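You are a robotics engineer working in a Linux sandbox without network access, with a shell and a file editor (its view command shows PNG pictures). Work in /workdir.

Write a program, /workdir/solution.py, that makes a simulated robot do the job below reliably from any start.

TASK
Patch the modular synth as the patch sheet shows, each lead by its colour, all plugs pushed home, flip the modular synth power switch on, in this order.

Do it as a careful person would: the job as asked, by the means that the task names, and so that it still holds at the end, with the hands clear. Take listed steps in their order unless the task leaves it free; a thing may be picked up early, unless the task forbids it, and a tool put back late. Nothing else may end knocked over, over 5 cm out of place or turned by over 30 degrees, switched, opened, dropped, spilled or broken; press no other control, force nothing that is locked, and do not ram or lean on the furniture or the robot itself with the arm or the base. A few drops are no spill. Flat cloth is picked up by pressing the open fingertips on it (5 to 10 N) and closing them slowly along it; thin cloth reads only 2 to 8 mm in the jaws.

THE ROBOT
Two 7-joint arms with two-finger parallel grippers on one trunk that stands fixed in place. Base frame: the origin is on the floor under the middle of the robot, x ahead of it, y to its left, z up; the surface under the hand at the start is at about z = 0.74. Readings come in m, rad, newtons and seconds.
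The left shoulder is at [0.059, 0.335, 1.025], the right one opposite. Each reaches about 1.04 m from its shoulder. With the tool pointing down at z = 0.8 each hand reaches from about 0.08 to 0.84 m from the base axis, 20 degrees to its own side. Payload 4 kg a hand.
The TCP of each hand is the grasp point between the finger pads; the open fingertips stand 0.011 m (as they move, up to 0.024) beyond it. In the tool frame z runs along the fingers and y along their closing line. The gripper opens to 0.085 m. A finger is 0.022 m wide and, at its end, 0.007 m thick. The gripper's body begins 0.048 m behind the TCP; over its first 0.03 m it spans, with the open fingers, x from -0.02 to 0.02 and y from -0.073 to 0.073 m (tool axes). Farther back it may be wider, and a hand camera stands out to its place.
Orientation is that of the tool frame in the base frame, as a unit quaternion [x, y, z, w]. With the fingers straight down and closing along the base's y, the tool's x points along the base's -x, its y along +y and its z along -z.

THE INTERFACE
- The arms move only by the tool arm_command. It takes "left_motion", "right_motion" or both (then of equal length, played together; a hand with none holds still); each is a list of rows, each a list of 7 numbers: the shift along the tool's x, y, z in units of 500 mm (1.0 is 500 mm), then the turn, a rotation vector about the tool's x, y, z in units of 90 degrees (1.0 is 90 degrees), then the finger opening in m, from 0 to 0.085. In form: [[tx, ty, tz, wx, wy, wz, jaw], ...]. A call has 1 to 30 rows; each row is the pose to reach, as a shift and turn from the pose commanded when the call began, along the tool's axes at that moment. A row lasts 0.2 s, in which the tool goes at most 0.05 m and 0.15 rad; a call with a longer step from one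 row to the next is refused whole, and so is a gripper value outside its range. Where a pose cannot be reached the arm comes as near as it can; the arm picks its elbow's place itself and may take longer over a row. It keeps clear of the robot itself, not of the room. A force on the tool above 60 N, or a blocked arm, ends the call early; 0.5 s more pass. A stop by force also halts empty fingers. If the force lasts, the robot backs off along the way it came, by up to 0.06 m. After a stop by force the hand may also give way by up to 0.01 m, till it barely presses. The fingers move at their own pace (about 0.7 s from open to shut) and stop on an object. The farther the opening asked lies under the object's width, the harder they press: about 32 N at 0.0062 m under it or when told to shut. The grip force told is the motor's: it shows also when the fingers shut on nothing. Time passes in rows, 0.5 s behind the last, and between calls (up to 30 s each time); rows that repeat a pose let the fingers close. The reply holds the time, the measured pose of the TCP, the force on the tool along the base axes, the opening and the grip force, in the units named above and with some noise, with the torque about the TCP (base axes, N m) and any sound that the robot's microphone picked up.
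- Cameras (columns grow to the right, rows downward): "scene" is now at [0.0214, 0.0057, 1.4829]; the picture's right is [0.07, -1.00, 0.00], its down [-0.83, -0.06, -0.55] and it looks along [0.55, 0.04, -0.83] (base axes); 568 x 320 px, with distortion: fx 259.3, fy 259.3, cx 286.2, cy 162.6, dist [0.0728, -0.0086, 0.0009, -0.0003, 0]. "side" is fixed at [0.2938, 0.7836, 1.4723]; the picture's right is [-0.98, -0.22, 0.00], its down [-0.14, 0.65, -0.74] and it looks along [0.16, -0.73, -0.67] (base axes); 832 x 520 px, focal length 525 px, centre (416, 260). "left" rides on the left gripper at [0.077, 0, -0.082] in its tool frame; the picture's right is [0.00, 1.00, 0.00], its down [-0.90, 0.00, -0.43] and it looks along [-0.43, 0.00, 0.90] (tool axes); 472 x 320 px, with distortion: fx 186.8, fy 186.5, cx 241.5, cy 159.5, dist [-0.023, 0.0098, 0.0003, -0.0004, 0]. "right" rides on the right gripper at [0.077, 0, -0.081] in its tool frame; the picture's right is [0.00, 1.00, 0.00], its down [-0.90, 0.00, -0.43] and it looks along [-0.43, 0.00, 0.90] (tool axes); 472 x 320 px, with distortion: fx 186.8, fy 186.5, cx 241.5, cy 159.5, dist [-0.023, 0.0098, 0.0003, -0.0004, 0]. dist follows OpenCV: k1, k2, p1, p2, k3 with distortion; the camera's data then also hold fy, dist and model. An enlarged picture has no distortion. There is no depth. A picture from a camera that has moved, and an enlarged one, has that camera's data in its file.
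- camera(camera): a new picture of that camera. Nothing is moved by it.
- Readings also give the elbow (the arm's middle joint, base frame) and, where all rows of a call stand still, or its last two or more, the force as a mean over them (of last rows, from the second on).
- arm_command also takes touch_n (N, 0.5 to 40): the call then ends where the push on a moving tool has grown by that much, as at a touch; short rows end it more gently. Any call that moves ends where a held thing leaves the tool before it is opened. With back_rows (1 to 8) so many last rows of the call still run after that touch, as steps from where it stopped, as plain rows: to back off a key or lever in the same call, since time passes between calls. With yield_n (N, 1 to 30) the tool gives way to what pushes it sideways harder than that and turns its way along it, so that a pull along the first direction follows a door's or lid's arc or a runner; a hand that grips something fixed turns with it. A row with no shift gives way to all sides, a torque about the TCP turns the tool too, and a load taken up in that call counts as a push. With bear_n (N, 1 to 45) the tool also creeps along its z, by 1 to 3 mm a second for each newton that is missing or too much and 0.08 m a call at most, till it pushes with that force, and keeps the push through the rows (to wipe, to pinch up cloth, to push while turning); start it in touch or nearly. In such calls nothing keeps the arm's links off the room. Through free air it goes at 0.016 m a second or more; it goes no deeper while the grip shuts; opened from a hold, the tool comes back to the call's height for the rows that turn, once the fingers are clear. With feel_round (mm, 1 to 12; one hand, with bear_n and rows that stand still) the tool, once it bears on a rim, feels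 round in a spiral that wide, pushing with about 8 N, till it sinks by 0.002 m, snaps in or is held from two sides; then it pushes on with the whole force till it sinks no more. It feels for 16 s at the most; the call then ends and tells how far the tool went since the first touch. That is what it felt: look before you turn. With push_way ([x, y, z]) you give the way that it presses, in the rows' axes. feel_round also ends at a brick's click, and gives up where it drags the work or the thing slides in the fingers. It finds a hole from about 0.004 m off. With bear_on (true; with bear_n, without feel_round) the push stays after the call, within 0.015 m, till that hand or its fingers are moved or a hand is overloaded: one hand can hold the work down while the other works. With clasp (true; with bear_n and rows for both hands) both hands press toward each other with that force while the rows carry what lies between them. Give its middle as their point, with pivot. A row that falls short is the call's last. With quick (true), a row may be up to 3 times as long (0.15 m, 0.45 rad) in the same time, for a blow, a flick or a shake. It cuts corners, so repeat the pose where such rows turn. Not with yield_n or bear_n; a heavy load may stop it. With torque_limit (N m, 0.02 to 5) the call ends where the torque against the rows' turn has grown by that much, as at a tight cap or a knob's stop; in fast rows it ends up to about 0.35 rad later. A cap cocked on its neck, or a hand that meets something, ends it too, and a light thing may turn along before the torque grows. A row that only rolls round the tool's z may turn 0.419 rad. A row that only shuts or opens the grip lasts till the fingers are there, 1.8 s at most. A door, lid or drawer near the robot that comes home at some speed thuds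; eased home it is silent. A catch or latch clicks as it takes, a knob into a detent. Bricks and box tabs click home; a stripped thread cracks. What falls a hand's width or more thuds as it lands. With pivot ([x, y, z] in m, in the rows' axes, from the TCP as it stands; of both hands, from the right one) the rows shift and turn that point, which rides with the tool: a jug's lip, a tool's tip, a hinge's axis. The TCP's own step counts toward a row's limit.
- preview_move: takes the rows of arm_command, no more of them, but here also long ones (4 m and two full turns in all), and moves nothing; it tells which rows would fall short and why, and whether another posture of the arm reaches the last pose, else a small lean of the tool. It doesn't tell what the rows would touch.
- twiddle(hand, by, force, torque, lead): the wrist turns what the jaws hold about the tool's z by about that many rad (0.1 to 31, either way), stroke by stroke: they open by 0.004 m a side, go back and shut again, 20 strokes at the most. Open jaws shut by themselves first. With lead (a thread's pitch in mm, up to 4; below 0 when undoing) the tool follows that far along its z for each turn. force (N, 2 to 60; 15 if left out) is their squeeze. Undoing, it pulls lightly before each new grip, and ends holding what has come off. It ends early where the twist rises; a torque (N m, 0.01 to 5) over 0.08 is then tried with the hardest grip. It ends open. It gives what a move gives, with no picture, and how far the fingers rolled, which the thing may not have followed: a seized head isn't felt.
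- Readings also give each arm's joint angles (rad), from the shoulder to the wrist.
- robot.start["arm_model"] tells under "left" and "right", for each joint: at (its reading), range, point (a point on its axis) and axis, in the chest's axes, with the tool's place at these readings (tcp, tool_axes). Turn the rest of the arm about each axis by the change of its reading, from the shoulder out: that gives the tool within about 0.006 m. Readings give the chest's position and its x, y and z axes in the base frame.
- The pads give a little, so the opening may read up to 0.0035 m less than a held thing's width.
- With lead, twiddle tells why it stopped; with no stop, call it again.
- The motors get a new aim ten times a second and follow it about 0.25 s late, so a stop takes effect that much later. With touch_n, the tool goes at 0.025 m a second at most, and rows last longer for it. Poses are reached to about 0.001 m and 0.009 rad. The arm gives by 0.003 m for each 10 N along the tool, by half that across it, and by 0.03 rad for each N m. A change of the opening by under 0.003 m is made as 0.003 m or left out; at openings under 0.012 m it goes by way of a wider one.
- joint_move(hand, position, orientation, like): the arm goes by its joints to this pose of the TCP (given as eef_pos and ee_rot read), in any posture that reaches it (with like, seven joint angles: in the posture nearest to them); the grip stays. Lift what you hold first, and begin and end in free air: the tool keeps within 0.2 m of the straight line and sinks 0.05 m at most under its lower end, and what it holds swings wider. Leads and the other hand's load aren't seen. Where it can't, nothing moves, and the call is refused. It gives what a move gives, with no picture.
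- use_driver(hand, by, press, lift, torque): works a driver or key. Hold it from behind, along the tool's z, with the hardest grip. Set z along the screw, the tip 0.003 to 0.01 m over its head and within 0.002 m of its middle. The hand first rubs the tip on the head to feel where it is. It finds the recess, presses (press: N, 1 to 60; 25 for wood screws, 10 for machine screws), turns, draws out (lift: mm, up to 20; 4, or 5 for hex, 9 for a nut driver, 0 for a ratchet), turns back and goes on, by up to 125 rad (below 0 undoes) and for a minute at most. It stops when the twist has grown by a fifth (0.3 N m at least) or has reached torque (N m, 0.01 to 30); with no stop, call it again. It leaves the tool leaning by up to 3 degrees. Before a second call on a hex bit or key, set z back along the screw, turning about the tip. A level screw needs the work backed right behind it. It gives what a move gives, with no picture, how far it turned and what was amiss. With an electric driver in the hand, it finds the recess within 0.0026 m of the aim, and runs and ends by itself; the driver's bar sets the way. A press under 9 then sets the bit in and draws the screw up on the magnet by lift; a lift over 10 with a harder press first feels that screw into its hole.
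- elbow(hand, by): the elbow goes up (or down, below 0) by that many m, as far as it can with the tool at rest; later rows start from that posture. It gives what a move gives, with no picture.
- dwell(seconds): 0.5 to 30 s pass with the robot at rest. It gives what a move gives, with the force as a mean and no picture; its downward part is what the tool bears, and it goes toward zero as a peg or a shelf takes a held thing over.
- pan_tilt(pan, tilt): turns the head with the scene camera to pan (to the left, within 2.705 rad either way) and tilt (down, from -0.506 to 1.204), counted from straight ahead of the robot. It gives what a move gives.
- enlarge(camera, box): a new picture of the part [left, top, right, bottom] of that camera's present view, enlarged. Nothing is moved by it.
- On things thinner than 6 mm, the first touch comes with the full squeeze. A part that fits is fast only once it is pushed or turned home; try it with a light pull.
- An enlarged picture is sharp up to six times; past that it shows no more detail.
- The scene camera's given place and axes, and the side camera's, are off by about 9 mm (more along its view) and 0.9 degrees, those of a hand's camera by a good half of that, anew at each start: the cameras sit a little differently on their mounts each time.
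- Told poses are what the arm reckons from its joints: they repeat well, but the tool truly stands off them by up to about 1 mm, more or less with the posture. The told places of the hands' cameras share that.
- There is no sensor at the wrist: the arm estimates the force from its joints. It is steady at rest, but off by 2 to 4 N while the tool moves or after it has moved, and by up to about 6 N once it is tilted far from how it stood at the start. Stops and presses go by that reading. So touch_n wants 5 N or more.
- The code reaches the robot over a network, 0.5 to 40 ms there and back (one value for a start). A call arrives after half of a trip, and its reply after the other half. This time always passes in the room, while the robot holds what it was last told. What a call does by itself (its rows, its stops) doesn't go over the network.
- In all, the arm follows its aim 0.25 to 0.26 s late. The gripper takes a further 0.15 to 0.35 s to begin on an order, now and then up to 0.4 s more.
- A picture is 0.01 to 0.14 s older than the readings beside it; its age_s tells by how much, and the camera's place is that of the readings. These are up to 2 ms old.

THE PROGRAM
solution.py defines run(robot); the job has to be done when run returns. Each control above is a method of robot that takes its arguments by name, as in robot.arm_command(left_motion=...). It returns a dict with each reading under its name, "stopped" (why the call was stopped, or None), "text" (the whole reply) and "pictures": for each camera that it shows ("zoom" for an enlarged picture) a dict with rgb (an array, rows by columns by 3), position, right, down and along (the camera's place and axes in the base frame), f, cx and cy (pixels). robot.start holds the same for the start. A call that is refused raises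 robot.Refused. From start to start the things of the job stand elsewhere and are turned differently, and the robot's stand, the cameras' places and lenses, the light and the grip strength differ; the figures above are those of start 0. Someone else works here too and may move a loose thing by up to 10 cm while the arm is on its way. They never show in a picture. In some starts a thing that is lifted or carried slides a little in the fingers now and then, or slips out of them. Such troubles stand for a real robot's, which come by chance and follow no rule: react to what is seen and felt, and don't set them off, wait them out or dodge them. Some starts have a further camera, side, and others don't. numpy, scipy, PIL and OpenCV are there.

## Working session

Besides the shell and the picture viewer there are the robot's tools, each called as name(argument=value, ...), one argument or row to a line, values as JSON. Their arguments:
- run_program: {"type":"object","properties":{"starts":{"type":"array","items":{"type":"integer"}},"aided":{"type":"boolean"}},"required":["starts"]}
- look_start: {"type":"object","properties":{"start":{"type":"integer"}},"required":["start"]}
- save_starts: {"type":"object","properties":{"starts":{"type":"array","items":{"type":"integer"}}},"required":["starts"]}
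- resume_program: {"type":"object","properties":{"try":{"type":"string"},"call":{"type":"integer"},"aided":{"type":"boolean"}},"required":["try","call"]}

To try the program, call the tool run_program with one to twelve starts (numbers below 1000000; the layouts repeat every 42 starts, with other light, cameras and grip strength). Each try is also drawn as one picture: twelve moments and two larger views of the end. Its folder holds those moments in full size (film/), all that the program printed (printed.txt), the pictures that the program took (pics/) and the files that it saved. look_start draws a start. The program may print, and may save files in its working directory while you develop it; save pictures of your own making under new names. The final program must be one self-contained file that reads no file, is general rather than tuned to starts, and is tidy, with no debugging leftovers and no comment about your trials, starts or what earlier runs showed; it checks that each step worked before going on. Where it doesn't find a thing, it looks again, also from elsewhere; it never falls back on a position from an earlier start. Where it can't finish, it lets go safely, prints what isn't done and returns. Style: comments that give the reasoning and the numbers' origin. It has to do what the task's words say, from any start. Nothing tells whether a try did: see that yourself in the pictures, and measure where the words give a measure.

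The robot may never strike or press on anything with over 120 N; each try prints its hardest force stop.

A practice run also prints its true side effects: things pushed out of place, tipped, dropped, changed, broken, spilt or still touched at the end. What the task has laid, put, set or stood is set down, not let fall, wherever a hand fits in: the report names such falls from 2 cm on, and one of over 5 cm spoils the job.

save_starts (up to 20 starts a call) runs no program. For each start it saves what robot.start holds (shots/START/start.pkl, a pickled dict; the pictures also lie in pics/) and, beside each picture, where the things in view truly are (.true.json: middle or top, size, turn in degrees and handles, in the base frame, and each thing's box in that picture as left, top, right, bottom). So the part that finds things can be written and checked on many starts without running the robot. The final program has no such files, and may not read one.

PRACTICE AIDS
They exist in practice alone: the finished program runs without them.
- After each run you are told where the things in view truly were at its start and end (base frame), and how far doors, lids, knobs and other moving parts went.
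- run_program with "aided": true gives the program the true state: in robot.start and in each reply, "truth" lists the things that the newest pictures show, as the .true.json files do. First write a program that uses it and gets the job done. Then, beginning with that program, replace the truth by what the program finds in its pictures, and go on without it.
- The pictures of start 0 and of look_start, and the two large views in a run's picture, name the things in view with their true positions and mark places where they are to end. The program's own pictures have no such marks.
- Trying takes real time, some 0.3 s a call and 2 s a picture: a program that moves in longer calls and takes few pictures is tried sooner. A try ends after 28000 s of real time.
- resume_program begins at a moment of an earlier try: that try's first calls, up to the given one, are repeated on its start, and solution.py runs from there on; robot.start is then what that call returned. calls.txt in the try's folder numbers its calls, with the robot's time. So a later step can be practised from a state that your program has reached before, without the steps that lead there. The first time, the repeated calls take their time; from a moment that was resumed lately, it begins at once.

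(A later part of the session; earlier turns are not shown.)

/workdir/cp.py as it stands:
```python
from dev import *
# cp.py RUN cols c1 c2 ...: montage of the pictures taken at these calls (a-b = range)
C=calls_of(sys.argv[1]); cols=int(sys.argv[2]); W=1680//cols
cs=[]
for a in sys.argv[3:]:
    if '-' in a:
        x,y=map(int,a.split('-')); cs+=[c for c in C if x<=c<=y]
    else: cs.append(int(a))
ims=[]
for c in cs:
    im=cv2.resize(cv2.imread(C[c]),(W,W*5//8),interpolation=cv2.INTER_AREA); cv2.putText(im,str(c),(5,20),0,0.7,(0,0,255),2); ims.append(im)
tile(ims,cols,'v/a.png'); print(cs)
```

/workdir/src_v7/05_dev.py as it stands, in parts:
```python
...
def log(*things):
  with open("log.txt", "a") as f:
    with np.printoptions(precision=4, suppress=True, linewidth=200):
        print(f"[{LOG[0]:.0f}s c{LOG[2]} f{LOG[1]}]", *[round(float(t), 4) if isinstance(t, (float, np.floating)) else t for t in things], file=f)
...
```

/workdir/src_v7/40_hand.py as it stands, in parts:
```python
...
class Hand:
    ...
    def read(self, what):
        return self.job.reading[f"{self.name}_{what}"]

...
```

View /workdir/v/a.png

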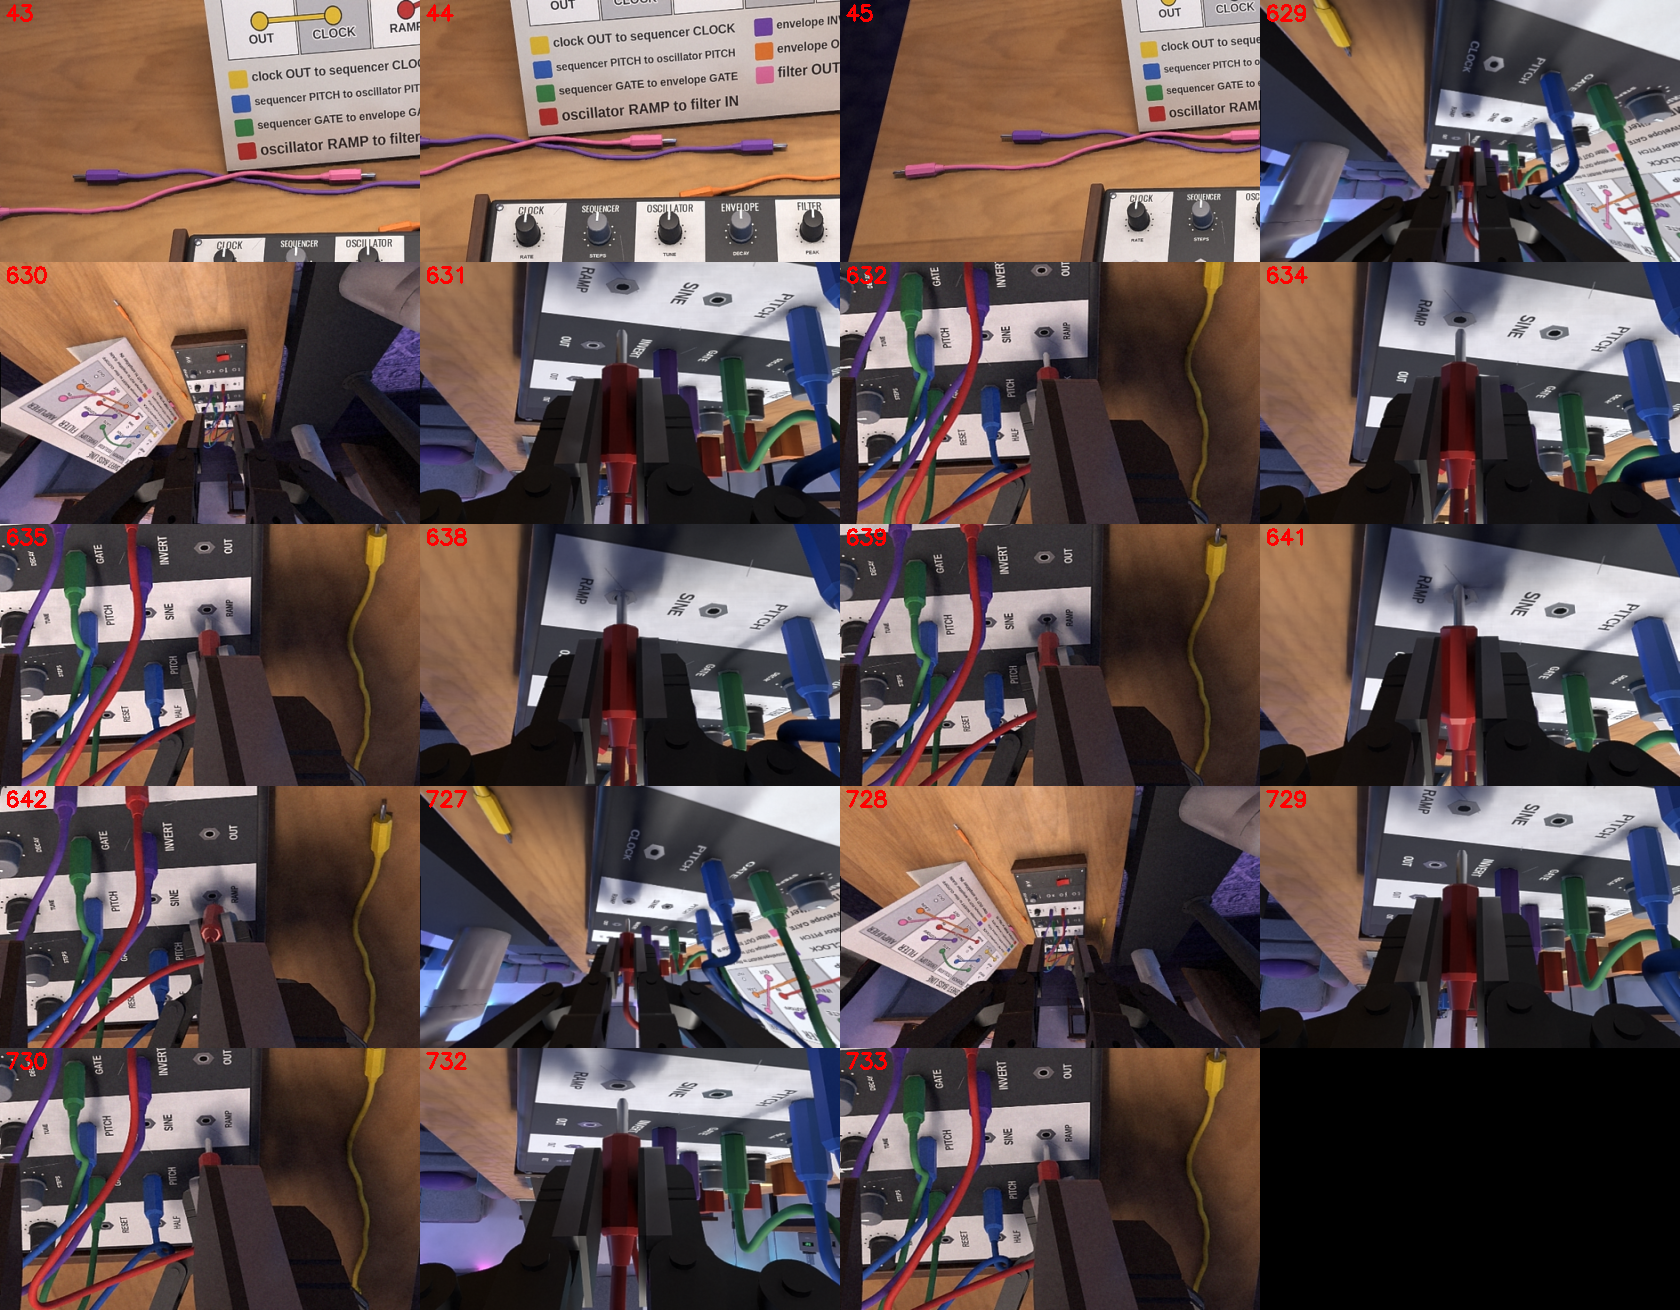

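```bash
cd /workdir && cat src/78_sight.py src/60_plug.py
```

```text
# ---------------------------------------------------------------- seeing one lead

class Sight:
    """Finds the plugs of one colour: lying, dangling, in the fingers and in a jack."""

    def __init__(self, job, colour):
        self.job, self.eyes, self.room, self.colour = job, job.eyes, job.room, colour

    def lying(self, view, near, half, axes, count=1):
        """Finds at the height of near and with the slope of the axes, which is what lets one camera do."""
        def on_its_level(plug):
            return [(plug.at(-BODY / 2)[2] - near[2]) / 0.0003, (plug.axis[2] - axes[0, 2]) / 0.02]

        return find_plugs([view], self.colour, lattice(near, (*half, 0), 0.0025), axes, on_its_level, count, strict=True)

    def in_space(self, views, near, half, step, axes, **how):
        """Finds anywhere in a box on which two of the views agree."""
        found = find_plugs(views, self.colour, lattice(near, half, step), axes, **how) if len(views) > 1 else []
        for find in found:  #DEV
            log("in_air", find.score, find.plug.foot, find.plug.axis, find.agree)  #DEV
            shot(views, find.plug)  #DEV
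        return [find for find in found if find.score > 0.36 and sorted(find.agree)[-2] >= 14]

    def crowding(self, view, plug):
        """The share of the table beside the plug, where the fingers come down, that leads take up.
        Seen aslant, the plug itself covers it up to 10 mm from its axis."""
        beside = 0.001 * np.r_[-20:-7:2, 8:21:2]
        spots = plug.at(np.linspace(-BODY, 0, 12)[:, None, None]) + beside[:, None] * np.cross(plug.axis, UP)
        return sum((view.sample(spots, view.masks[colour]) * (abs(beside) > 0.011 * (colour == self.colour))).mean() for colour in COLOURS)

    def on_table(self, camera, places):
        """Plugs flat on the table round these places (u, v), as (score, crowding, plug). A clear view gives
        a plug over 0.6; cables, wooden blocks and the sheet's drawing come to 0.5."""
        found = []
        for u, v in places:
            near = self.room.panel.place([u, v, PLUG_RADIUS - PANEL_HEIGHT])
            view = self.eyes.zoom(camera, lattice(near, (0.12, 0.2, 0), 0.04))
            found += [(score, self.crowding(view, plug), plug) for score, plug, agree in self.lying(view, near, (0.17, 0.24), flat_axes(), 3)
                      if score > 0.57 and agree[0] >= 20 and not self.eyes.behind_arm(view, plug.foot)]     # the gripper has bluish glints
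        return found

    def over_synth(self):
        """Plugs that have come down on the synth or on other leads, from the head and both parked hands."""
        found = []
        for u in (-0.17, 0.05, 0.27):
            near, half = self.room.panel.place([u, 0.02, 0.025]), (0.19, 0.125, 0.085)
            views = self.eyes.zooms(lattice(near, (0.15, 0.1, 0.05), 0.05))
            found += [(score, 0, plug) for score, plug, _ in self.in_space(views, near, half, 0.004, axes_round(UP, 180), count=3, strict=True)
                      if score > 0.5]
        return found

    def find_loose(self):
        """The lead's plugs as (crowding, plug). After a trouble it may lie anywhere, so it is sought more widely."""
        for hand in self.job.hands.values():
            self.job.park(hand)
        self.job.survey.follow_synth()
        self.job.survey.follow_sheet()
        found = self.on_table("scene", itertools.product((-0.28, 0.05, 0.38), (-0.13, 0.15)))
        if self.job.troubles or not found:
            # The head takes a raised plug for one further off on the table.
            head = self.eyes.lens("scene")
            raised = [item for item in self.over_synth() if item[2].at(-BODY / 2)[2] > self.room.table + 0.009]
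            found = raised + [item for item in found if all(norm(head.project(item[2].foot) - head.project(plug.foot)) > 6
                                                            for _, _, plug in raised)]
        for hand in self.job.hands.values():
            if not found:
                u = 0.05 - 0.3 * hand.side
                target = self.room.panel.place([u, 0.02, -PANEL_HEIGHT])
                hand.fly_to([self.eyes.facing(hand, target, attitude(0, np.radians(tilt)), 0.45) for tilt in (-10, 5, -25)])
                found = self.on_table(hand.name, [(u, -0.13), (u, 0.15)])
        plugs = []
        for _, crowding, plug in sorted(found, key=lambda item: -item[0]):
            if all(norm(plug.at(-BODY / 2) - other.at(-BODY / 2)) > 0.01 for _, other in plugs):
                plugs.append((crowding, plug))
        log("loose", [(round(float(s), 2), round(float(c), 2), p.foot) for s, c, p in found])
        if not plugs:
            raise Trouble("the lead is not to be seen")
        return plugs[:2]

    def look_again(self, hand, plug):
        """The lying plug, as the hand's own camera sees it."""
        axes = turns(UP, np.radians(np.arange(-15, 16, 5))) @ plug.axis
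        found = self.lying(self.eyes.zoom(hand.name, plug.surroundings(0.05)), plug.at(-BODY / 2), (0.025, 0.025), axes)
        log("lying", [(float(s), p.foot - plug.foot, p.axis, a) for s, p, a in found])
        if not found or found[0].score < 0.45:
            raise Trouble("the plug is not where it was")
        return found[0].plug

    def dangling(self, cameras, near, half, step):
        """The hanging plug, if it is in that box. The cable's curl may hold it level."""
        box = lattice(near, np.add(half, 0.03), 0.01)
        views = [self.eyes.zoom(camera, box) for camera in cameras if self.eyes.lens(camera).shows(near, 10)]
        found = self.in_space(views, near, half, step, axes_round(-UP, 110))
        return found[0].plug if found else None

    def settled(self, cameras, plug):
        """The dangling plug, once two looks find it in the same place."""
        near, plug = plug.at(-BODY / 2), None
        for _ in range(6):
            before, plug = plug, self.dangling(cameras, near, (0.03,) * 3, 0.003)
            if plug and before and norm(plug.foot - before.foot) < 0.0025:
                return plug
            self.job.call("dwell", seconds=0.6 if plug and not before else 2.0)
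        raise Trouble("the dangling plug is not to be seen at rest")

    def in_hand(self, hand, cameras, mounts):
        """Measure the held plug, which lies in the plane between the pads, but may have slid or turned in it.
        Tells whether it was plain to see."""
        hand.check_hold()
        pose, was = hand.pose, hand.held
        around = was.to_room(pose).surroundings(0.03)
        views = [self.eyes.zoom(camera, around) for camera in cameras if self.eyes.lens(camera).shows(around.mean(0), 10)]
        for view in views:
            view.remount(mounts[view.camera])
            aside = (view.p - pose.p) @ pose.R[:, 1]
            if abs(aside) > 0.015:      # the nearer finger hides part of it; 2 mm are added for the arm's error
                finger = itertools.product((-0.013, 0.013), np.sign(aside) * np.array([PLUG_RADIUS, 0.013]), (-0.04, 0.027))
                view.hide(pose.p + np.array(list(finger)) @ pose.R.T)

        def between_pads(plug):
            # What the views cannot tell (one camera alone sees no depth) stays as it was.
            grip = plug.to_tool(pose)
            return [grip.at(-BODY / 2)[1] / 0.0015, grip.axis[1] / 0.02, *(grip.foot - was.foot) / 0.005, *(grip.axis - was.axis) / 0.15]

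        middles = lattice(np.array([0, 0, 0.022]), (0.02, 0.002, 0.02), (0.002, 0.001, 0.002))
        axes = flat_axes(5)[:, [0, 2, 1]]
        found = find_plugs(views, self.colour, pose.p + middles @ pose.R.T, axes[axes @ was.axis > 0.4] @ pose.R.T,
                           between_pads, like=was.to_room(pose))
        for score, plug, agree in found:  #DEV
            grip = plug.to_tool(pose)  #DEV
            log("in_hand", hand.name, score, grip.foot * 1e3, np.degrees(np.arctan2(grip.axis[0], grip.axis[2])), grip.axis[1], agree, hand.gap)  #DEV
            shot(views, plug)  #DEV
        plain = bool(found) and found[0].score > 0.37 and max(found[0].agree) >= 16
        if plain:
            hand.held = found[0].plug.to_tool(pose)
        return plain

    def check_grip(self, hand):
        return self.in_hand(hand, (hand.name, "scene"), self.eyes.mounts)

    def standing(self, views, jack):
        """How high this lead's plug stands in the jack, as each view has it that shows it plainly."""
        mouth = self.room.panel.jack(jack)
        middles = lattice(mouth + (BODY / 2 + 0.005) * UP, (0.001, 0.001, 0.007), 0.001)

        def upright(plug):
            return [*(plug.foot - mouth)[:2] / 0.0007, *plug.axis[:2] / 0.02]

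        found = [find for view in views for find in find_plugs([view], self.colour, middles, -UP[None], upright, like=Plug(mouth, -UP))]
        log("standing", jack, [(round(float(s), 2), a[0], round(float(p.foot[2] - mouth[2]) * 1e3, 1)) for s, p, a in found])
        return [plug.foot[2] - mouth[2] for score, plug, agree in found if score > 0.45 and agree[0] >= 20]
# ---------------------------------------------------------------- plugs

class Plug(namedtuple("Plug", "foot axis")):
    """A plug's foot and the way its pin points."""

    def at(self, along):
        return self.foot + along * self.axis

    def to_room(self, pose):
        return Plug(pose.p + pose.R @ self.foot, pose.R @ self.axis)

    def to_tool(self, pose):
        return Plug((self.foot - pose.p) @ pose.R, self.axis @ pose.R)

    def surroundings(self, margin):
        return lattice(self.at(-BODY / 2), (margin,) * 3, margin)


# Spots round a plug as (along, aside, weight), in mm: its colour fills the body and runs on into the cable,
# but lies neither beside the body nor round the pin.
PLUG_SPOTS = np.array([(t, s, 1 / 12) for t in (-3, -11, -19, -27) for s in (-3.3, 0, 3.3)]
                      + [(t, s, -1 / 16) for t in (-3, -11, -19, -27) for s in (-9, 9)]
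                      + [(t, s, -0.07) for t in (5, 11) for s in (-3.5, 0, 3.5)]
                      + [(-34, 0, 0.1), (-40, 0, 0.1), (-41, -6.5, -0.05), (-41, 6.5, -0.05)])
# Points of its outline as (along, aside, over), in m: the body's sides, the cable's sleeve, and the foot's rim,
# which bulges "over" the axis where the plug is seen aslant. The pin's sides come last.
PLUG_RIMS = np.array([(t, side * r, over) for t, r, over in
                      [(t, PLUG_RADIUS, 0) for t in np.linspace(-0.002, 0.003 - BODY, 11)]
                      + [(-BODY - t, 0.0038 - 0.16 * t, 0) for t in (0.002, 0.0045, 0.007, 0.01)]
                      + [(0, s, np.sqrt(0.005 ** 2 - s * s)) for s in (0.0024, 0.0029, 0.0034, 0.0039)]
                      + [(t, PIN_RADIUS, 0) for t in (0.0035, 0.006, 0.0085, 0.011)] for side in (-1, 1)])
ON_PIN = PLUG_RIMS[:, 0] > 0


def plug_rims(view, plug, rims=PLUG_RIMS[~ON_PIN]):
    """Points on the outline of a plug (or of many) as this camera sees it, and the way out of the outline there."""
    foot, axis = plug.foot[..., None, :], plug.axis[..., None, :]
    aside = unit(np.cross(axis, foot - view.p))
    over = np.cross(axis, aside) * np.sign((axis * (foot - view.p)).sum(-1, keepdims=True))
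    along, across, bulge = rims.T[..., None]
    return foot + along * axis + across * aside + bulge * over, np.where(bulge > 0, axis, np.sign(across) * aside)


class Clues:
    """What one view tells of plugs of one colour near a point. Strict about the colour where other leads' plugs
    could be taken for them; lenient where the place alone rules those out."""

    def __init__(self, view, colour, near, strict):
        self.view, self.scale = view, view.scale(near)
        self.likeness = view.masks[colour] if strict else view.likeness(colour)
        # A facet (4.6 mm) that mirrors a lamp loses its colour: fill such gaps in.
        size = min(int(0.0055 * self.scale), 60) | 1
        self.filled = cv2.morphologyEx(self.likeness, cv2.MORPH_CLOSE, cv2.getStructuringElement(cv2.MORPH_ELLIPSE, (size, size)))
        self.filled[view.hidden > 0] = 0.4
        self.grain = view.grain(max(0.7, 0.0006 * self.scale))

    def hits(self, middles):
        return self.view.sample(middles[:, None], cv2.GaussianBlur(self.filled, (0, 0), 0.002 * self.scale))[:, 0]

    def colour_scores(self, plugs):
        """How well each plug matches the colours: above 1 for a clear one."""
        view, pixels = self.view, self.view.project(plugs.foot)
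        # Over a plug's length the lens is as good as linear.
        along, aside = ((view.project(plugs.foot + 0.01 * way) - pixels)[:, None] / 10
                        for way in (-plugs.axis, unit(np.cross(plugs.axis, plugs.foot - view.p))))
        return lookup(self.filled, pixels[:, None] - PLUG_SPOTS[:, :1] * along + PLUG_SPOTS[:, 1:2] * aside) @ PLUG_SPOTS[:, 2]

    def outline_scores(self, plugs):
        """How much of each plug's outline lies on an edge of the right direction, with the plug's colour inside
        the body and not inside the pin: over 0.4 for a clear one. What is hidden counts a little."""
        points, outwards = plug_rims(self.view, plugs, PLUG_RIMS)
        pixels, inside = self.view.project(points), self.view.project(points - 0.0015 * outwards)
        x, y = np.moveaxis(unit(pixels - inside), -1, 0)
        edge = np.maximum((lookup(self.grain, pixels) * np.stack([x * x - y * y, 2 * x * y], -1)).sum(-1), 0)
        colour, hidden = np.minimum(lookup(self.filled, inside) / 0.7, 1), lookup(self.view.hidden, pixels)
        return ((1 - hidden) * edge * np.where(ON_PIN, 1 - colour, colour) + 0.3 * hidden).mean(-1)

    def rims(self, plug, reach):
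        """The plug's outline as the view shows it, sought within reach (m): pixels, normals, and which are plain.
        Of the edges near a point the one counts that is strong, near, and has the plug's colour inside it."""
        view = self.view
        points, outwards = plug_rims(view, plug)
        pixels, normals = image_normals(view, points, np.cross(outwards, unit(points - view.p)), outwards)
        reach, blur = max(1.5, reach * self.scale), max(0.7, 0.00025 * self.scale)
        offsets = np.arange(-reach - 3 * blur, reach + 3 * blur, 0.25)
        lines = pixels[:, None] + offsets[:, None] * normals[:, None]
        sideways = normals[:, None, ::-1] * [1, -1] * np.where(PLUG_RIMS[~ON_PIN, 2] > 0, 0.0002, 0.0006)[:, None, None] * self.scale
        profile = np.mean([lookup(view.shades, lines + k * sideways) for k in range(-2, 3)], 0)
        step = 10 * blur * norm(ndimage.gaussian_filter1d(profile, 4 * blur, axis=1, order=1, mode="nearest"))
        inside, outside = (lookup(self.likeness, lines + side * 3 * blur * normals[:, None]) for side in (-1, 1))
        peaks = (step >= np.roll(step, 1, 1)) & (step >= np.roll(step, -1, 1)) & (abs(offsets) <= reach)
        merit = peaks * np.sqrt(step) * (0.15 + inside) * (1.3 - outside) * (1 - 0.4 * (offsets / reach) ** 2)
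        best = np.arange(len(pixels)), merit.argmax(1)
        plain = (merit[best] > 0) & (step[best] > 0.07) & (inside[best] > 0.15) & (lookup(view.hidden, lines, 1)[best] == 0)
        return lines[best], normals, plain

    def pin(self, plug):
        """Where the view shows the pin: how far along, and the pixel and normal of its middle line there; None if it is
        not plain. Bare metal may be lighter or darker than its backdrop, so a pair of edges of either sense will do."""
        view = self.view
        aside = unit(np.cross(plug.axis, plug.foot - view.p))
        along, offsets = np.linspace(0.002, PIN - 0.003, 19)[:, None], np.arange(-70, 71) * 0.0001
        strip = np.log(view.sample(plug.at(along[..., None]) + offsets[:, None] * aside, view.rgb.astype(np.float32)) + 15)
        edges = norm(ndimage.gaussian_filter1d(strip, 2.5, axis=1, order=1))
        edges /= edges + 0.02
        trials = np.array(list(itertools.product(np.arange(-8, 9) * 0.0001, np.arange(-40, 41) * 0.0001)))  # at foot, at tip
        lines = trials[:, 0] + (trials[:, 1] - trials[:, 0]) * along / PIN
        sides = [np.take_along_axis(edges, np.round((lines + r) / 0.0001).astype(int) + 70, 1).mean(0) for r in (-PIN_RADIUS, PIN_RADIUS)]
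        score, middle = np.sqrt(sides[0] * sides[1]), lines[-4]
        if score.max() <= 1.12 * score[abs(middle - middle[score.argmax()]) > 0.0012].max():
            return None
        point = plug.at(along[-4]) + middle[score.argmax()] * aside
        return along[-4], *(a[0] for a in image_normals(view, point[None], plug.axis, aside))


def fit_plug(clues, first, known):
    """Fit a plug to its outline in the views; known gives further misses, in units of their tolerance.
    Gives the plug and the number of outline points (of 38) that agree in each view."""
    across = frame(first.axis, np.array([0.3, 0.5, 0.8]))[:, :2]
    # Blur and facets make a plug look up to 0.5 mm slimmer or stouter. So that this is not taken for distance,
    # each view has two unknowns for it: one for the foot's end and one for the cable's.
    rear = np.clip(-PLUG_RIMS[~ON_PIN, 0] / BODY, 0, 1)
    x = np.zeros(5 + 2 * len(clues))
    play = np.where(np.arange(len(x)) < 5, 0.02, 0.0005)

    def unpack(x):
        return Plug(first.foot + x[:3], unit(first.axis + across @ x[3:5] / BODY))

    def off(clue, points, pixels, normals):
        """In units of what an edge is good for: 0.2 mm and half a pixel."""
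        return ((clue.view.project(points) - pixels) * normals).sum(-1) / (0.5 + 0.0002 * clue.scale)

    def rim_misses(x):
        each = []
        for clue, swell, (pixels, normals, plain) in zip(clues, x[5:].reshape(-1, 2), seen):
            points, outwards = plug_rims(clue.view, unpack(x))
            each.append(off(clue, points + np.interp(rear, (0, 1), swell)[:, None] * outwards, pixels, normals)[plain])
        return each

    def misses(x):
        # The pin's line rests on 38 edge points, so it is good for a third of what one of them is.
        pin_misses = np.array([3 * off(clue, unpack(x).at(along), pixel, normal) for clue, along, pixel, normal in pins])
        return np.r_[softened(np.concatenate(rim_misses(x)), slack), softened(pin_misses, 5.0), known(unpack(x)), x / play]

    for reach, slack in ((0.003, 4.0), (0.002, 2.0), (0.0012, 1.0)):
        seen = [clue.rims(unpack(x), reach) for clue in clues]
        pins = [(clue, *pin) for clue in clues if reach < 0.003 and (pin := clue.pin(unpack(x)))]
        x = least_squares(misses, x, x_scale=0.001, max_nfev=12).x
    return unpack(x), [int((abs(miss) < 2).sum()) for miss in rim_misses(x)]


Find = namedtuple("Find", "score plug agree")


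def find_plugs(views, colour, middles, axes, known=lambda plug: [], count=1, like=None, strict=False):
    """The best few Finds round these middles and axes, which are sifted by colour, judged by colour and outline,
    and fitted. Scores are means of the two best views, over 0.5 for a clear plug. Where the pictures leave it open,
    the plug that is most like the given one wins."""
    clues = [Clues(view, colour, middles.mean(0), strict) for view in views]

    def best_two(measure, of):
        return np.sort([measure(clue, of) for clue in clues], axis=0)[-2:].mean(0)

    def apart_from(plugs, plug):
        return np.maximum(norm(plugs.foot - plug.foot), norm(plugs.at(-BODY) - plug.at(-BODY)))

    def judge(plugs):
        scores = 0.3 * best_two(Clues.colour_scores, plugs) + 0.7 * best_two(Clues.outline_scores, plugs)
        return scores - 0.06 * np.tanh(apart_from(plugs, like) / 0.015) if like else scores

    hits = best_two(Clues.hits, middles) if views else np.zeros(0)
    middles = middles[np.argsort(-hits, kind="stable")[:min(200000 // len(axes), (hits > 0.25).sum())]]
    if not len(middles):
        return []
    plugs = Plug((middles[:, None] + axes * BODY / 2).reshape(-1, 3), np.tile(axes, (len(middles), 1)))
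    best = np.argsort(-best_two(Clues.colour_scores, plugs))[:8000]
    plugs = Plug(plugs.foot[best], plugs.axis[best])
    scores, finds = judge(plugs), []
    while len(finds) < count and scores.max() > 0.25:
        # The grid is coarse enough for a near miss to come first, so its rivals are fitted too.
        rivals, first = [], Plug(*(a[scores.argmax()] for a in plugs))
        near = norm(plugs.at(-BODY / 2) - first.at(-BODY / 2)) < 0.025 if count > 1 else True
        left = np.where(near, scores, 0)
        while len(rivals) < 4 and left.max() > scores.max() - 0.08:
            trial = Plug(*(a[left.argmax()] for a in plugs))
            plug, agree = fit_plug(clues, trial, known)
            rivals.append(Find(judge(Plug(plug.foot[None], plug.axis[None]))[0], plug, agree))
            left[np.minimum(apart_from(plugs, trial), apart_from(plugs, plug)) < 0.005] = 0
        finds.append(max(rivals, key=lambda find: find.score))
        scores = np.where(near, 0, scores)
    return finds


def flat_axes(step=10):
    return np.array([level(a) for a in np.radians(np.arange(0, 360, step))])


def lattice(middle, half, step):
    """Points of a regular grid round the middle."""
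    spans = [np.arange(-round(h / s), round(h / s) + 1) * s for h, s in np.broadcast(half, step)]
    return middle + np.stack(np.meshgrid(*spans), -1).reshape(-1, 3)


def axes_round(axis, widest):
    """Directions about 12 degrees apart within that many degrees of the axis."""
    k = np.arange(300) + 0.5
    z, turn = 1 - k / 150, k * np.pi * (3 - 5 ** 0.5)
    ball = np.c_[np.sqrt(1 - z * z) * np.cos(turn), np.sqrt(1 - z * z) * np.sin(turn), z]
    return ball[z > np.cos(np.radians(widest))] @ frame(axis, np.array([0.3, 0.5, 0.8])).T
```

```bash
cd /workdir && awk '{c=substr($2,2)+0} c>=535 && c<=675' runs/056_start19/log.txt | cut -c1-170 | grep -v "registered\|synth" | head -75
```

```text
[698s c536 f24] in_hand right 0.5806 [10.9165  0.0387 35.3496] 39.3916 -0.0055 [12, 37] 0.0112
[698s c536 f25] height [-0.7476  0.0883  9.4174] [-0.0023  0.0058 -1.    ]
[701s c537 f25] push 2.5 [-2.1 -0.2  4.6] 0
[702s c538 f25] push 3.8 [-1.6  0.1  5.8] 0
[704s c539 f25] push 5.0 [-2.2 -0.2 10.2] 0
[706s c540 f25] push 7.2 [-4.4 -1.  13. ] 0
[707s c541 f25] HEARD : snap
[707s c541 f25] push 9.3 [-3.8 -2.1 12.4] 1
[710s c544 f25] second left [ 0.0156 -0.9999  0.    ] None
[727s c555 f25] in_hand left 0.4495 [ 8.8241  0.094  38.5989] 42.7946 0.0219 [27, 0] 0.012
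[727s c555 f26] align True [-1.0095 -2.575  15.0117] [-0.0012  0.0502 -0.9987]
[729s c558 f26] in_hand left 0.4521 [ 7.6669  0.356  39.9855] 42.85 0.0134 [31, 0] 0.012
[729s c558 f27] align True [ 0.7239 -1.5002  4.2074] [-0.009   0.0006 -1.    ]
[732s c562 f27] in_hand left 0.4092 [ 6.4083  0.3596 42.3331] 43.2039 0.03 [31, 0] 0.012
[732s c562 f28] height [-0.004  -3.0855 10.4506] [ 0.0187  0.0028 -0.9998]
[735s c563 f28] push 0.0 [-0.9  2.1  8.9] 0
[737s c564 f28] push 0.2 [-0.5  2.2 15.7] 0
[738s c565 f28] push 0.1 [ 0.2  1.5 19.8] 0
[740s c566 f28] push 1.0 [-1.   1.  24.5] 0
[741s c567 f28] push 3.2 [-0.2  0.3 25.7] 0
[743s c568 f28] push 3.1 [-0.9  2.2 33. ] 0
[746s c574 f28] standing (1, 1) [(0.42, 27, -2.6)]
[756s c579 f28] gap 0.0112 31.0
[758s c580 f28] push 0.3 [-1.6  0.7 -7.3] 0
[759s c581 f28] push 1.4 [ -2.1  -0.1 -15.1] 0
[761s c582 f28] push 9.3 [-3.4 -3.1 -4.5] 0
[762s c583 f28] HEARD : pop
[762s c583 f28] push 11.6 [-1.7  1.6 -0.5] 1
[776s c593 f28] in_hand right 0.6507 [11.0551 -0.205  38.9861] 46.6531 0.0062 [32, 8] 0.0112
[776s c596 f29] in_air 0.7832 [ 0.4012 -0.0478  0.9716] [-0.0801 -0.3986 -0.9136] [38, 36, 0]
[776s c596 f30] dangles [ 0.0064 -0.0367  0.0185]
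[776s c596 f30] catch left 3.9916 [ 0.2745 -0.9616  0.    ]
[790s c602 f30] in_air 0.7179 [ 0.3985 -0.0478  0.9746] [-0.1615 -0.4262 -0.8901] [38, 20]
[793s c605 f31] in_air 0.7087 [ 0.3982 -0.0478  0.9751] [-0.1837 -0.4351 -0.8814] [38, 19]
[798s c608 f32] gap 0.0112 31.7
[798s c610 f32] in_hand left 0.5148 [ 8.9931  0.2131 34.3904] 40.2213 -0.0074 [34, 10] 0.0112
[798s c612 f33] in_hand right 0.6522 [10.3794 -0.3324 39.1246] 50.1109 0.0093 [28, 6] 0.0112
[815s c620 f34] bring right 1.3333 [0.9999 0.0165 0.    ] [-0.13  -0.105  0.125]
[815s c624 f34] in_hand right 0.6039 [ 9.8725 -0.113  39.6005] 61.8191 -0.0012 [14, 32] 0.0112
[815s c624 f35] align True [-3.5256  0.4201 16.2212] [-0.2011 -0.0183 -0.9794]
[818s c627 f35] in_hand right 0.5946 [ 9.6734 -0.1524 39.9587] 60.1358 0.0019 [8, 37] 0.0112
[818s c627 f36] align True [ 0.4616 -0.0858  5.0895] [ 0.0298  0.0093 -0.9995]
[821s c631 f36] in_hand right 0.5889 [ 9.6402 -0.4958 40.1317] 59.9902 0.0017 [12, 34] 0.0112
[821s c631 f37] height [ 0.0979 -0.0605  9.5328] [ 0.0029 -0.0038 -1.    ]
[824s c632 f37] push 0.4 [-5.2 -1.7  6.6] 0
[825s c633 f37] push 1.6 [-5.9 -2.6 12.2] 0
[827s c634 f37] push 1.6 [-5.1 -3.6 17.4] 0
[828s c635 f37] push 1.6 [-7.  -3.4 23. ] 0
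[830s c636 f37] push 1.7 [-8.1 -3.9 28.6] 0
[833s c642 f37] standing (2, 0) [(0.54, 18, 11.0), (0.85, 37, 10.6)]
[840s c646 f37] shoulder 0.0029
[841s c647 f37] push 1.6 [-0.7 -0.1  1.5] 0
[843s c648 f37] push 3.5 [-2.6 -1.2  3.5] 0
[844s c649 f37] push 7.5 [-2.8 -1.2  2.4] 0
[846s c650 f37] push 10.5 [-2.6 -2.   2.7] 0
[847s c651 f37] push 13.8 [ 0.2 -0.4  1.1] 0
[849s c652 f37] push 16.2 [ 0.1 -0.2  3.4] 0
[850s c653 f37] push 20.2 [-0.9  0.4  1.8] 0
[854s c659 f37] standing (2, 0) []
[854s c659 f37] TROUBLE the plug does not go home
[858s c666 f37] standing (2, 0) []
[870s c672 f37] in_hand left 0.6429 [ 8.6551  0.4049 35.5132] 40.6781 0.0043 [37, 10] 0.0112
[870s c675 f38] in_air 0.4807 [ 0.4048 -0.0169  1.0107] [-0.7415  0.5261 -0.4165] [0, 36, 0]
[870s c675 f39] TROUBLE the dangling plug is not to be seen
```

```bash
cd /workdir && export OMP_NUM_THREADS=1 && python cp.py 056_start19 4 554 555 561 562 573 574 623 624 630 631 641 642 658 659 673 674
```

```text
[554, 555, 561, 562, 573, 574, 623, 624, 630, 631, 641, 642, 658, 659, 673, 674]
```

View /workdir/v/a.png

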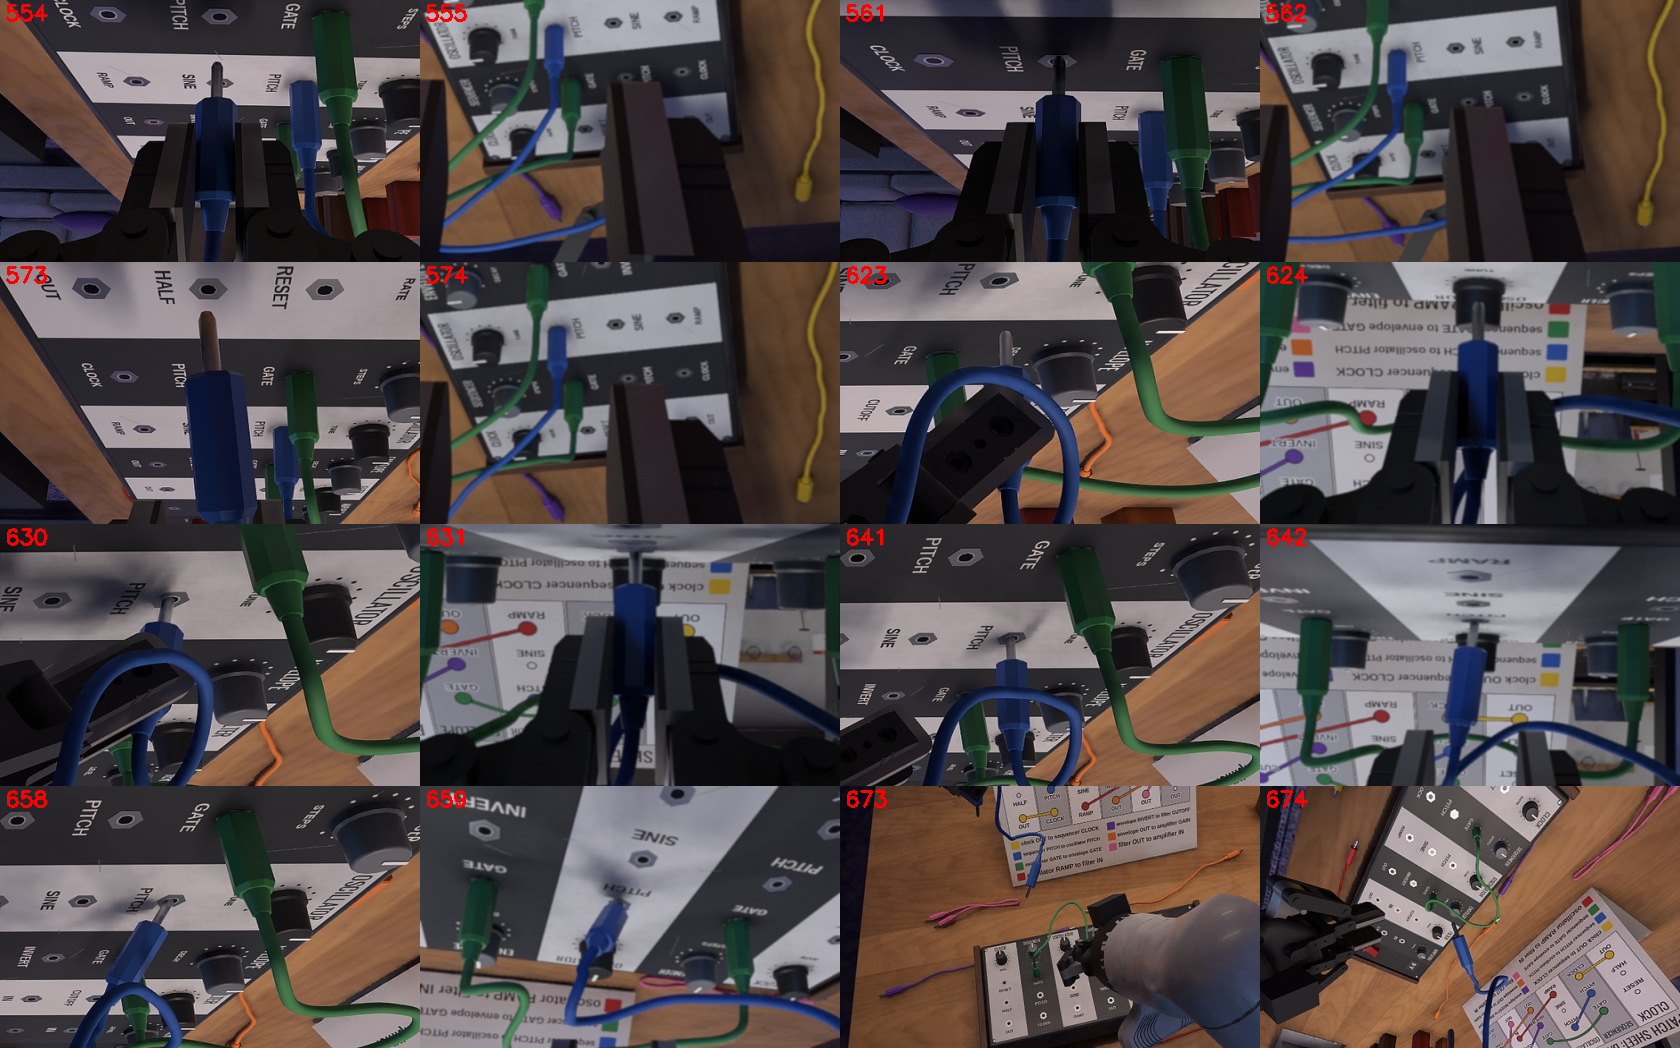

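```bash
cd /workdir && cat > st2.py <<'E'
import sys,re,glob
# per insertion: watcher post, agree, outcome
for run in sys.argv[1:]:
  for d in sorted(glob.glob(f'runs/{run}_start*')):
    L=open(d+'/log.txt').read().split('\n'); out=[];cur=None
    cal=[l for l in L if 'calibrated' in l][0].split('calibrated')[1][:26]
    for l in L:
        w=l.split()
        if len(w)<4: continue
        k=w[3]
        if k=='=====': col=w[4][:2]
        if k in('bring','second'):
            cur=[col+w[4][0].upper()+('1' if k=='bring' else '2')+('-NONE' if 'None' in l else ''),[],'']; out.append(cur)
        elif k in('pick','catch','let','LAMP'): cur=None
        elif cur and k=='in_hand':
            a=eval(re.findall(r'\[[\d, ]+\]',l)[-1]); cur[1].append(min(a) if len(a)>1 else -1)
        elif cur and k in('felt','TROUBLE','shoulder'): cur[2]+=k[0].upper()
    print(d[5:],cal,' '.join(f"{a}:{b[0] if b else ''}{c}" for a,b,c in out if 'NONE' in a or c or (b and b[0]<6)))
E
python st2.py 038 052 056
```

```text
038_start127  [0.5146 0.201  0.8001] -0 grR2:24F blR1:15F yeL1:2
038_start128  [ 0.456  -0.063   0.8039] blL2-NONE:29
038_start130  [0.4651 0.1341 0.8018] -0 piR1:20F orR1:26F orL2:26S
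038_start131  [0.5714 0.1281 0.8006] -0 grR2:25F
038_start132  [0.517  0.0117 0.8039] 0. puR1:23F
038_start133  [0.5163 0.0617 0.8038] 0. yeL1:8F
038_start142  [ 0.4657 -0.0038  0.8029] blR1:10F
038_start153  [0.5041 0.0024 0.8029] 0. grR2:20F
052_start168  [ 0.5006 -0.0471  0.8053] reL2:25F
052_start179  [0.4571 0.0178 0.8029] 0. blR1:10F yeL1:5FT
052_start183  [0.556  0.135  0.8026] -0 piR1:21F
052_start188  [ 0.624  -0.0472  0.8006] orL2:T
052_start195  [0.5035 0.0023 0.7999] 0. puR1:23F
052_start197  [0.5484 0.0596 0.803 ] 0. yeR2:7FT
052_start199  [0.413  0.0116 0.8005] -0 blL2-NONE:28T orR1:23FS
052_start203  [0.4491 0.1355 0.8025] -0 reR1:27F yeR2:13FS
056_start11  [0.4567 0.0175 0.803 ] 0. grL1:26F blR1:13F orL2:5
056_start19  [ 0.3978 -0.0383  0.801 ] blL2-NONE:0 blR1:14STTTTTT blL2-NONE:0 blL1:23S puR1:23FS orL2:19T yeR2:10FT yeR2:10S
056_start199  [0.413  0.0118 0.8007] -0 grL1:26F blL2-NONE:24 puL2-NONE:21 reL2-NONE:11FT reL2-NONE:9TTTTT orL2-NONE:21T reR1:25FT reL2:20FT reL2:T reL2:T reL2:T reL2:10TTT
056_start23  [0.5114 0.0486 0.8008] -0 grL1:31F orR1:27F
056_start3  [ 0.4984 -0.0318  0.8018] yeL1:12F
056_start35  [0.4506 0.135  0.805 ] -0 reL2:30F yeL1:11F
056_start38  [0.4679 0.125  0.8033] -0 yeL1:6F yeR2:5
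056_start8  [ 0.5119 -0.032   0.8015] blL2:11T
```

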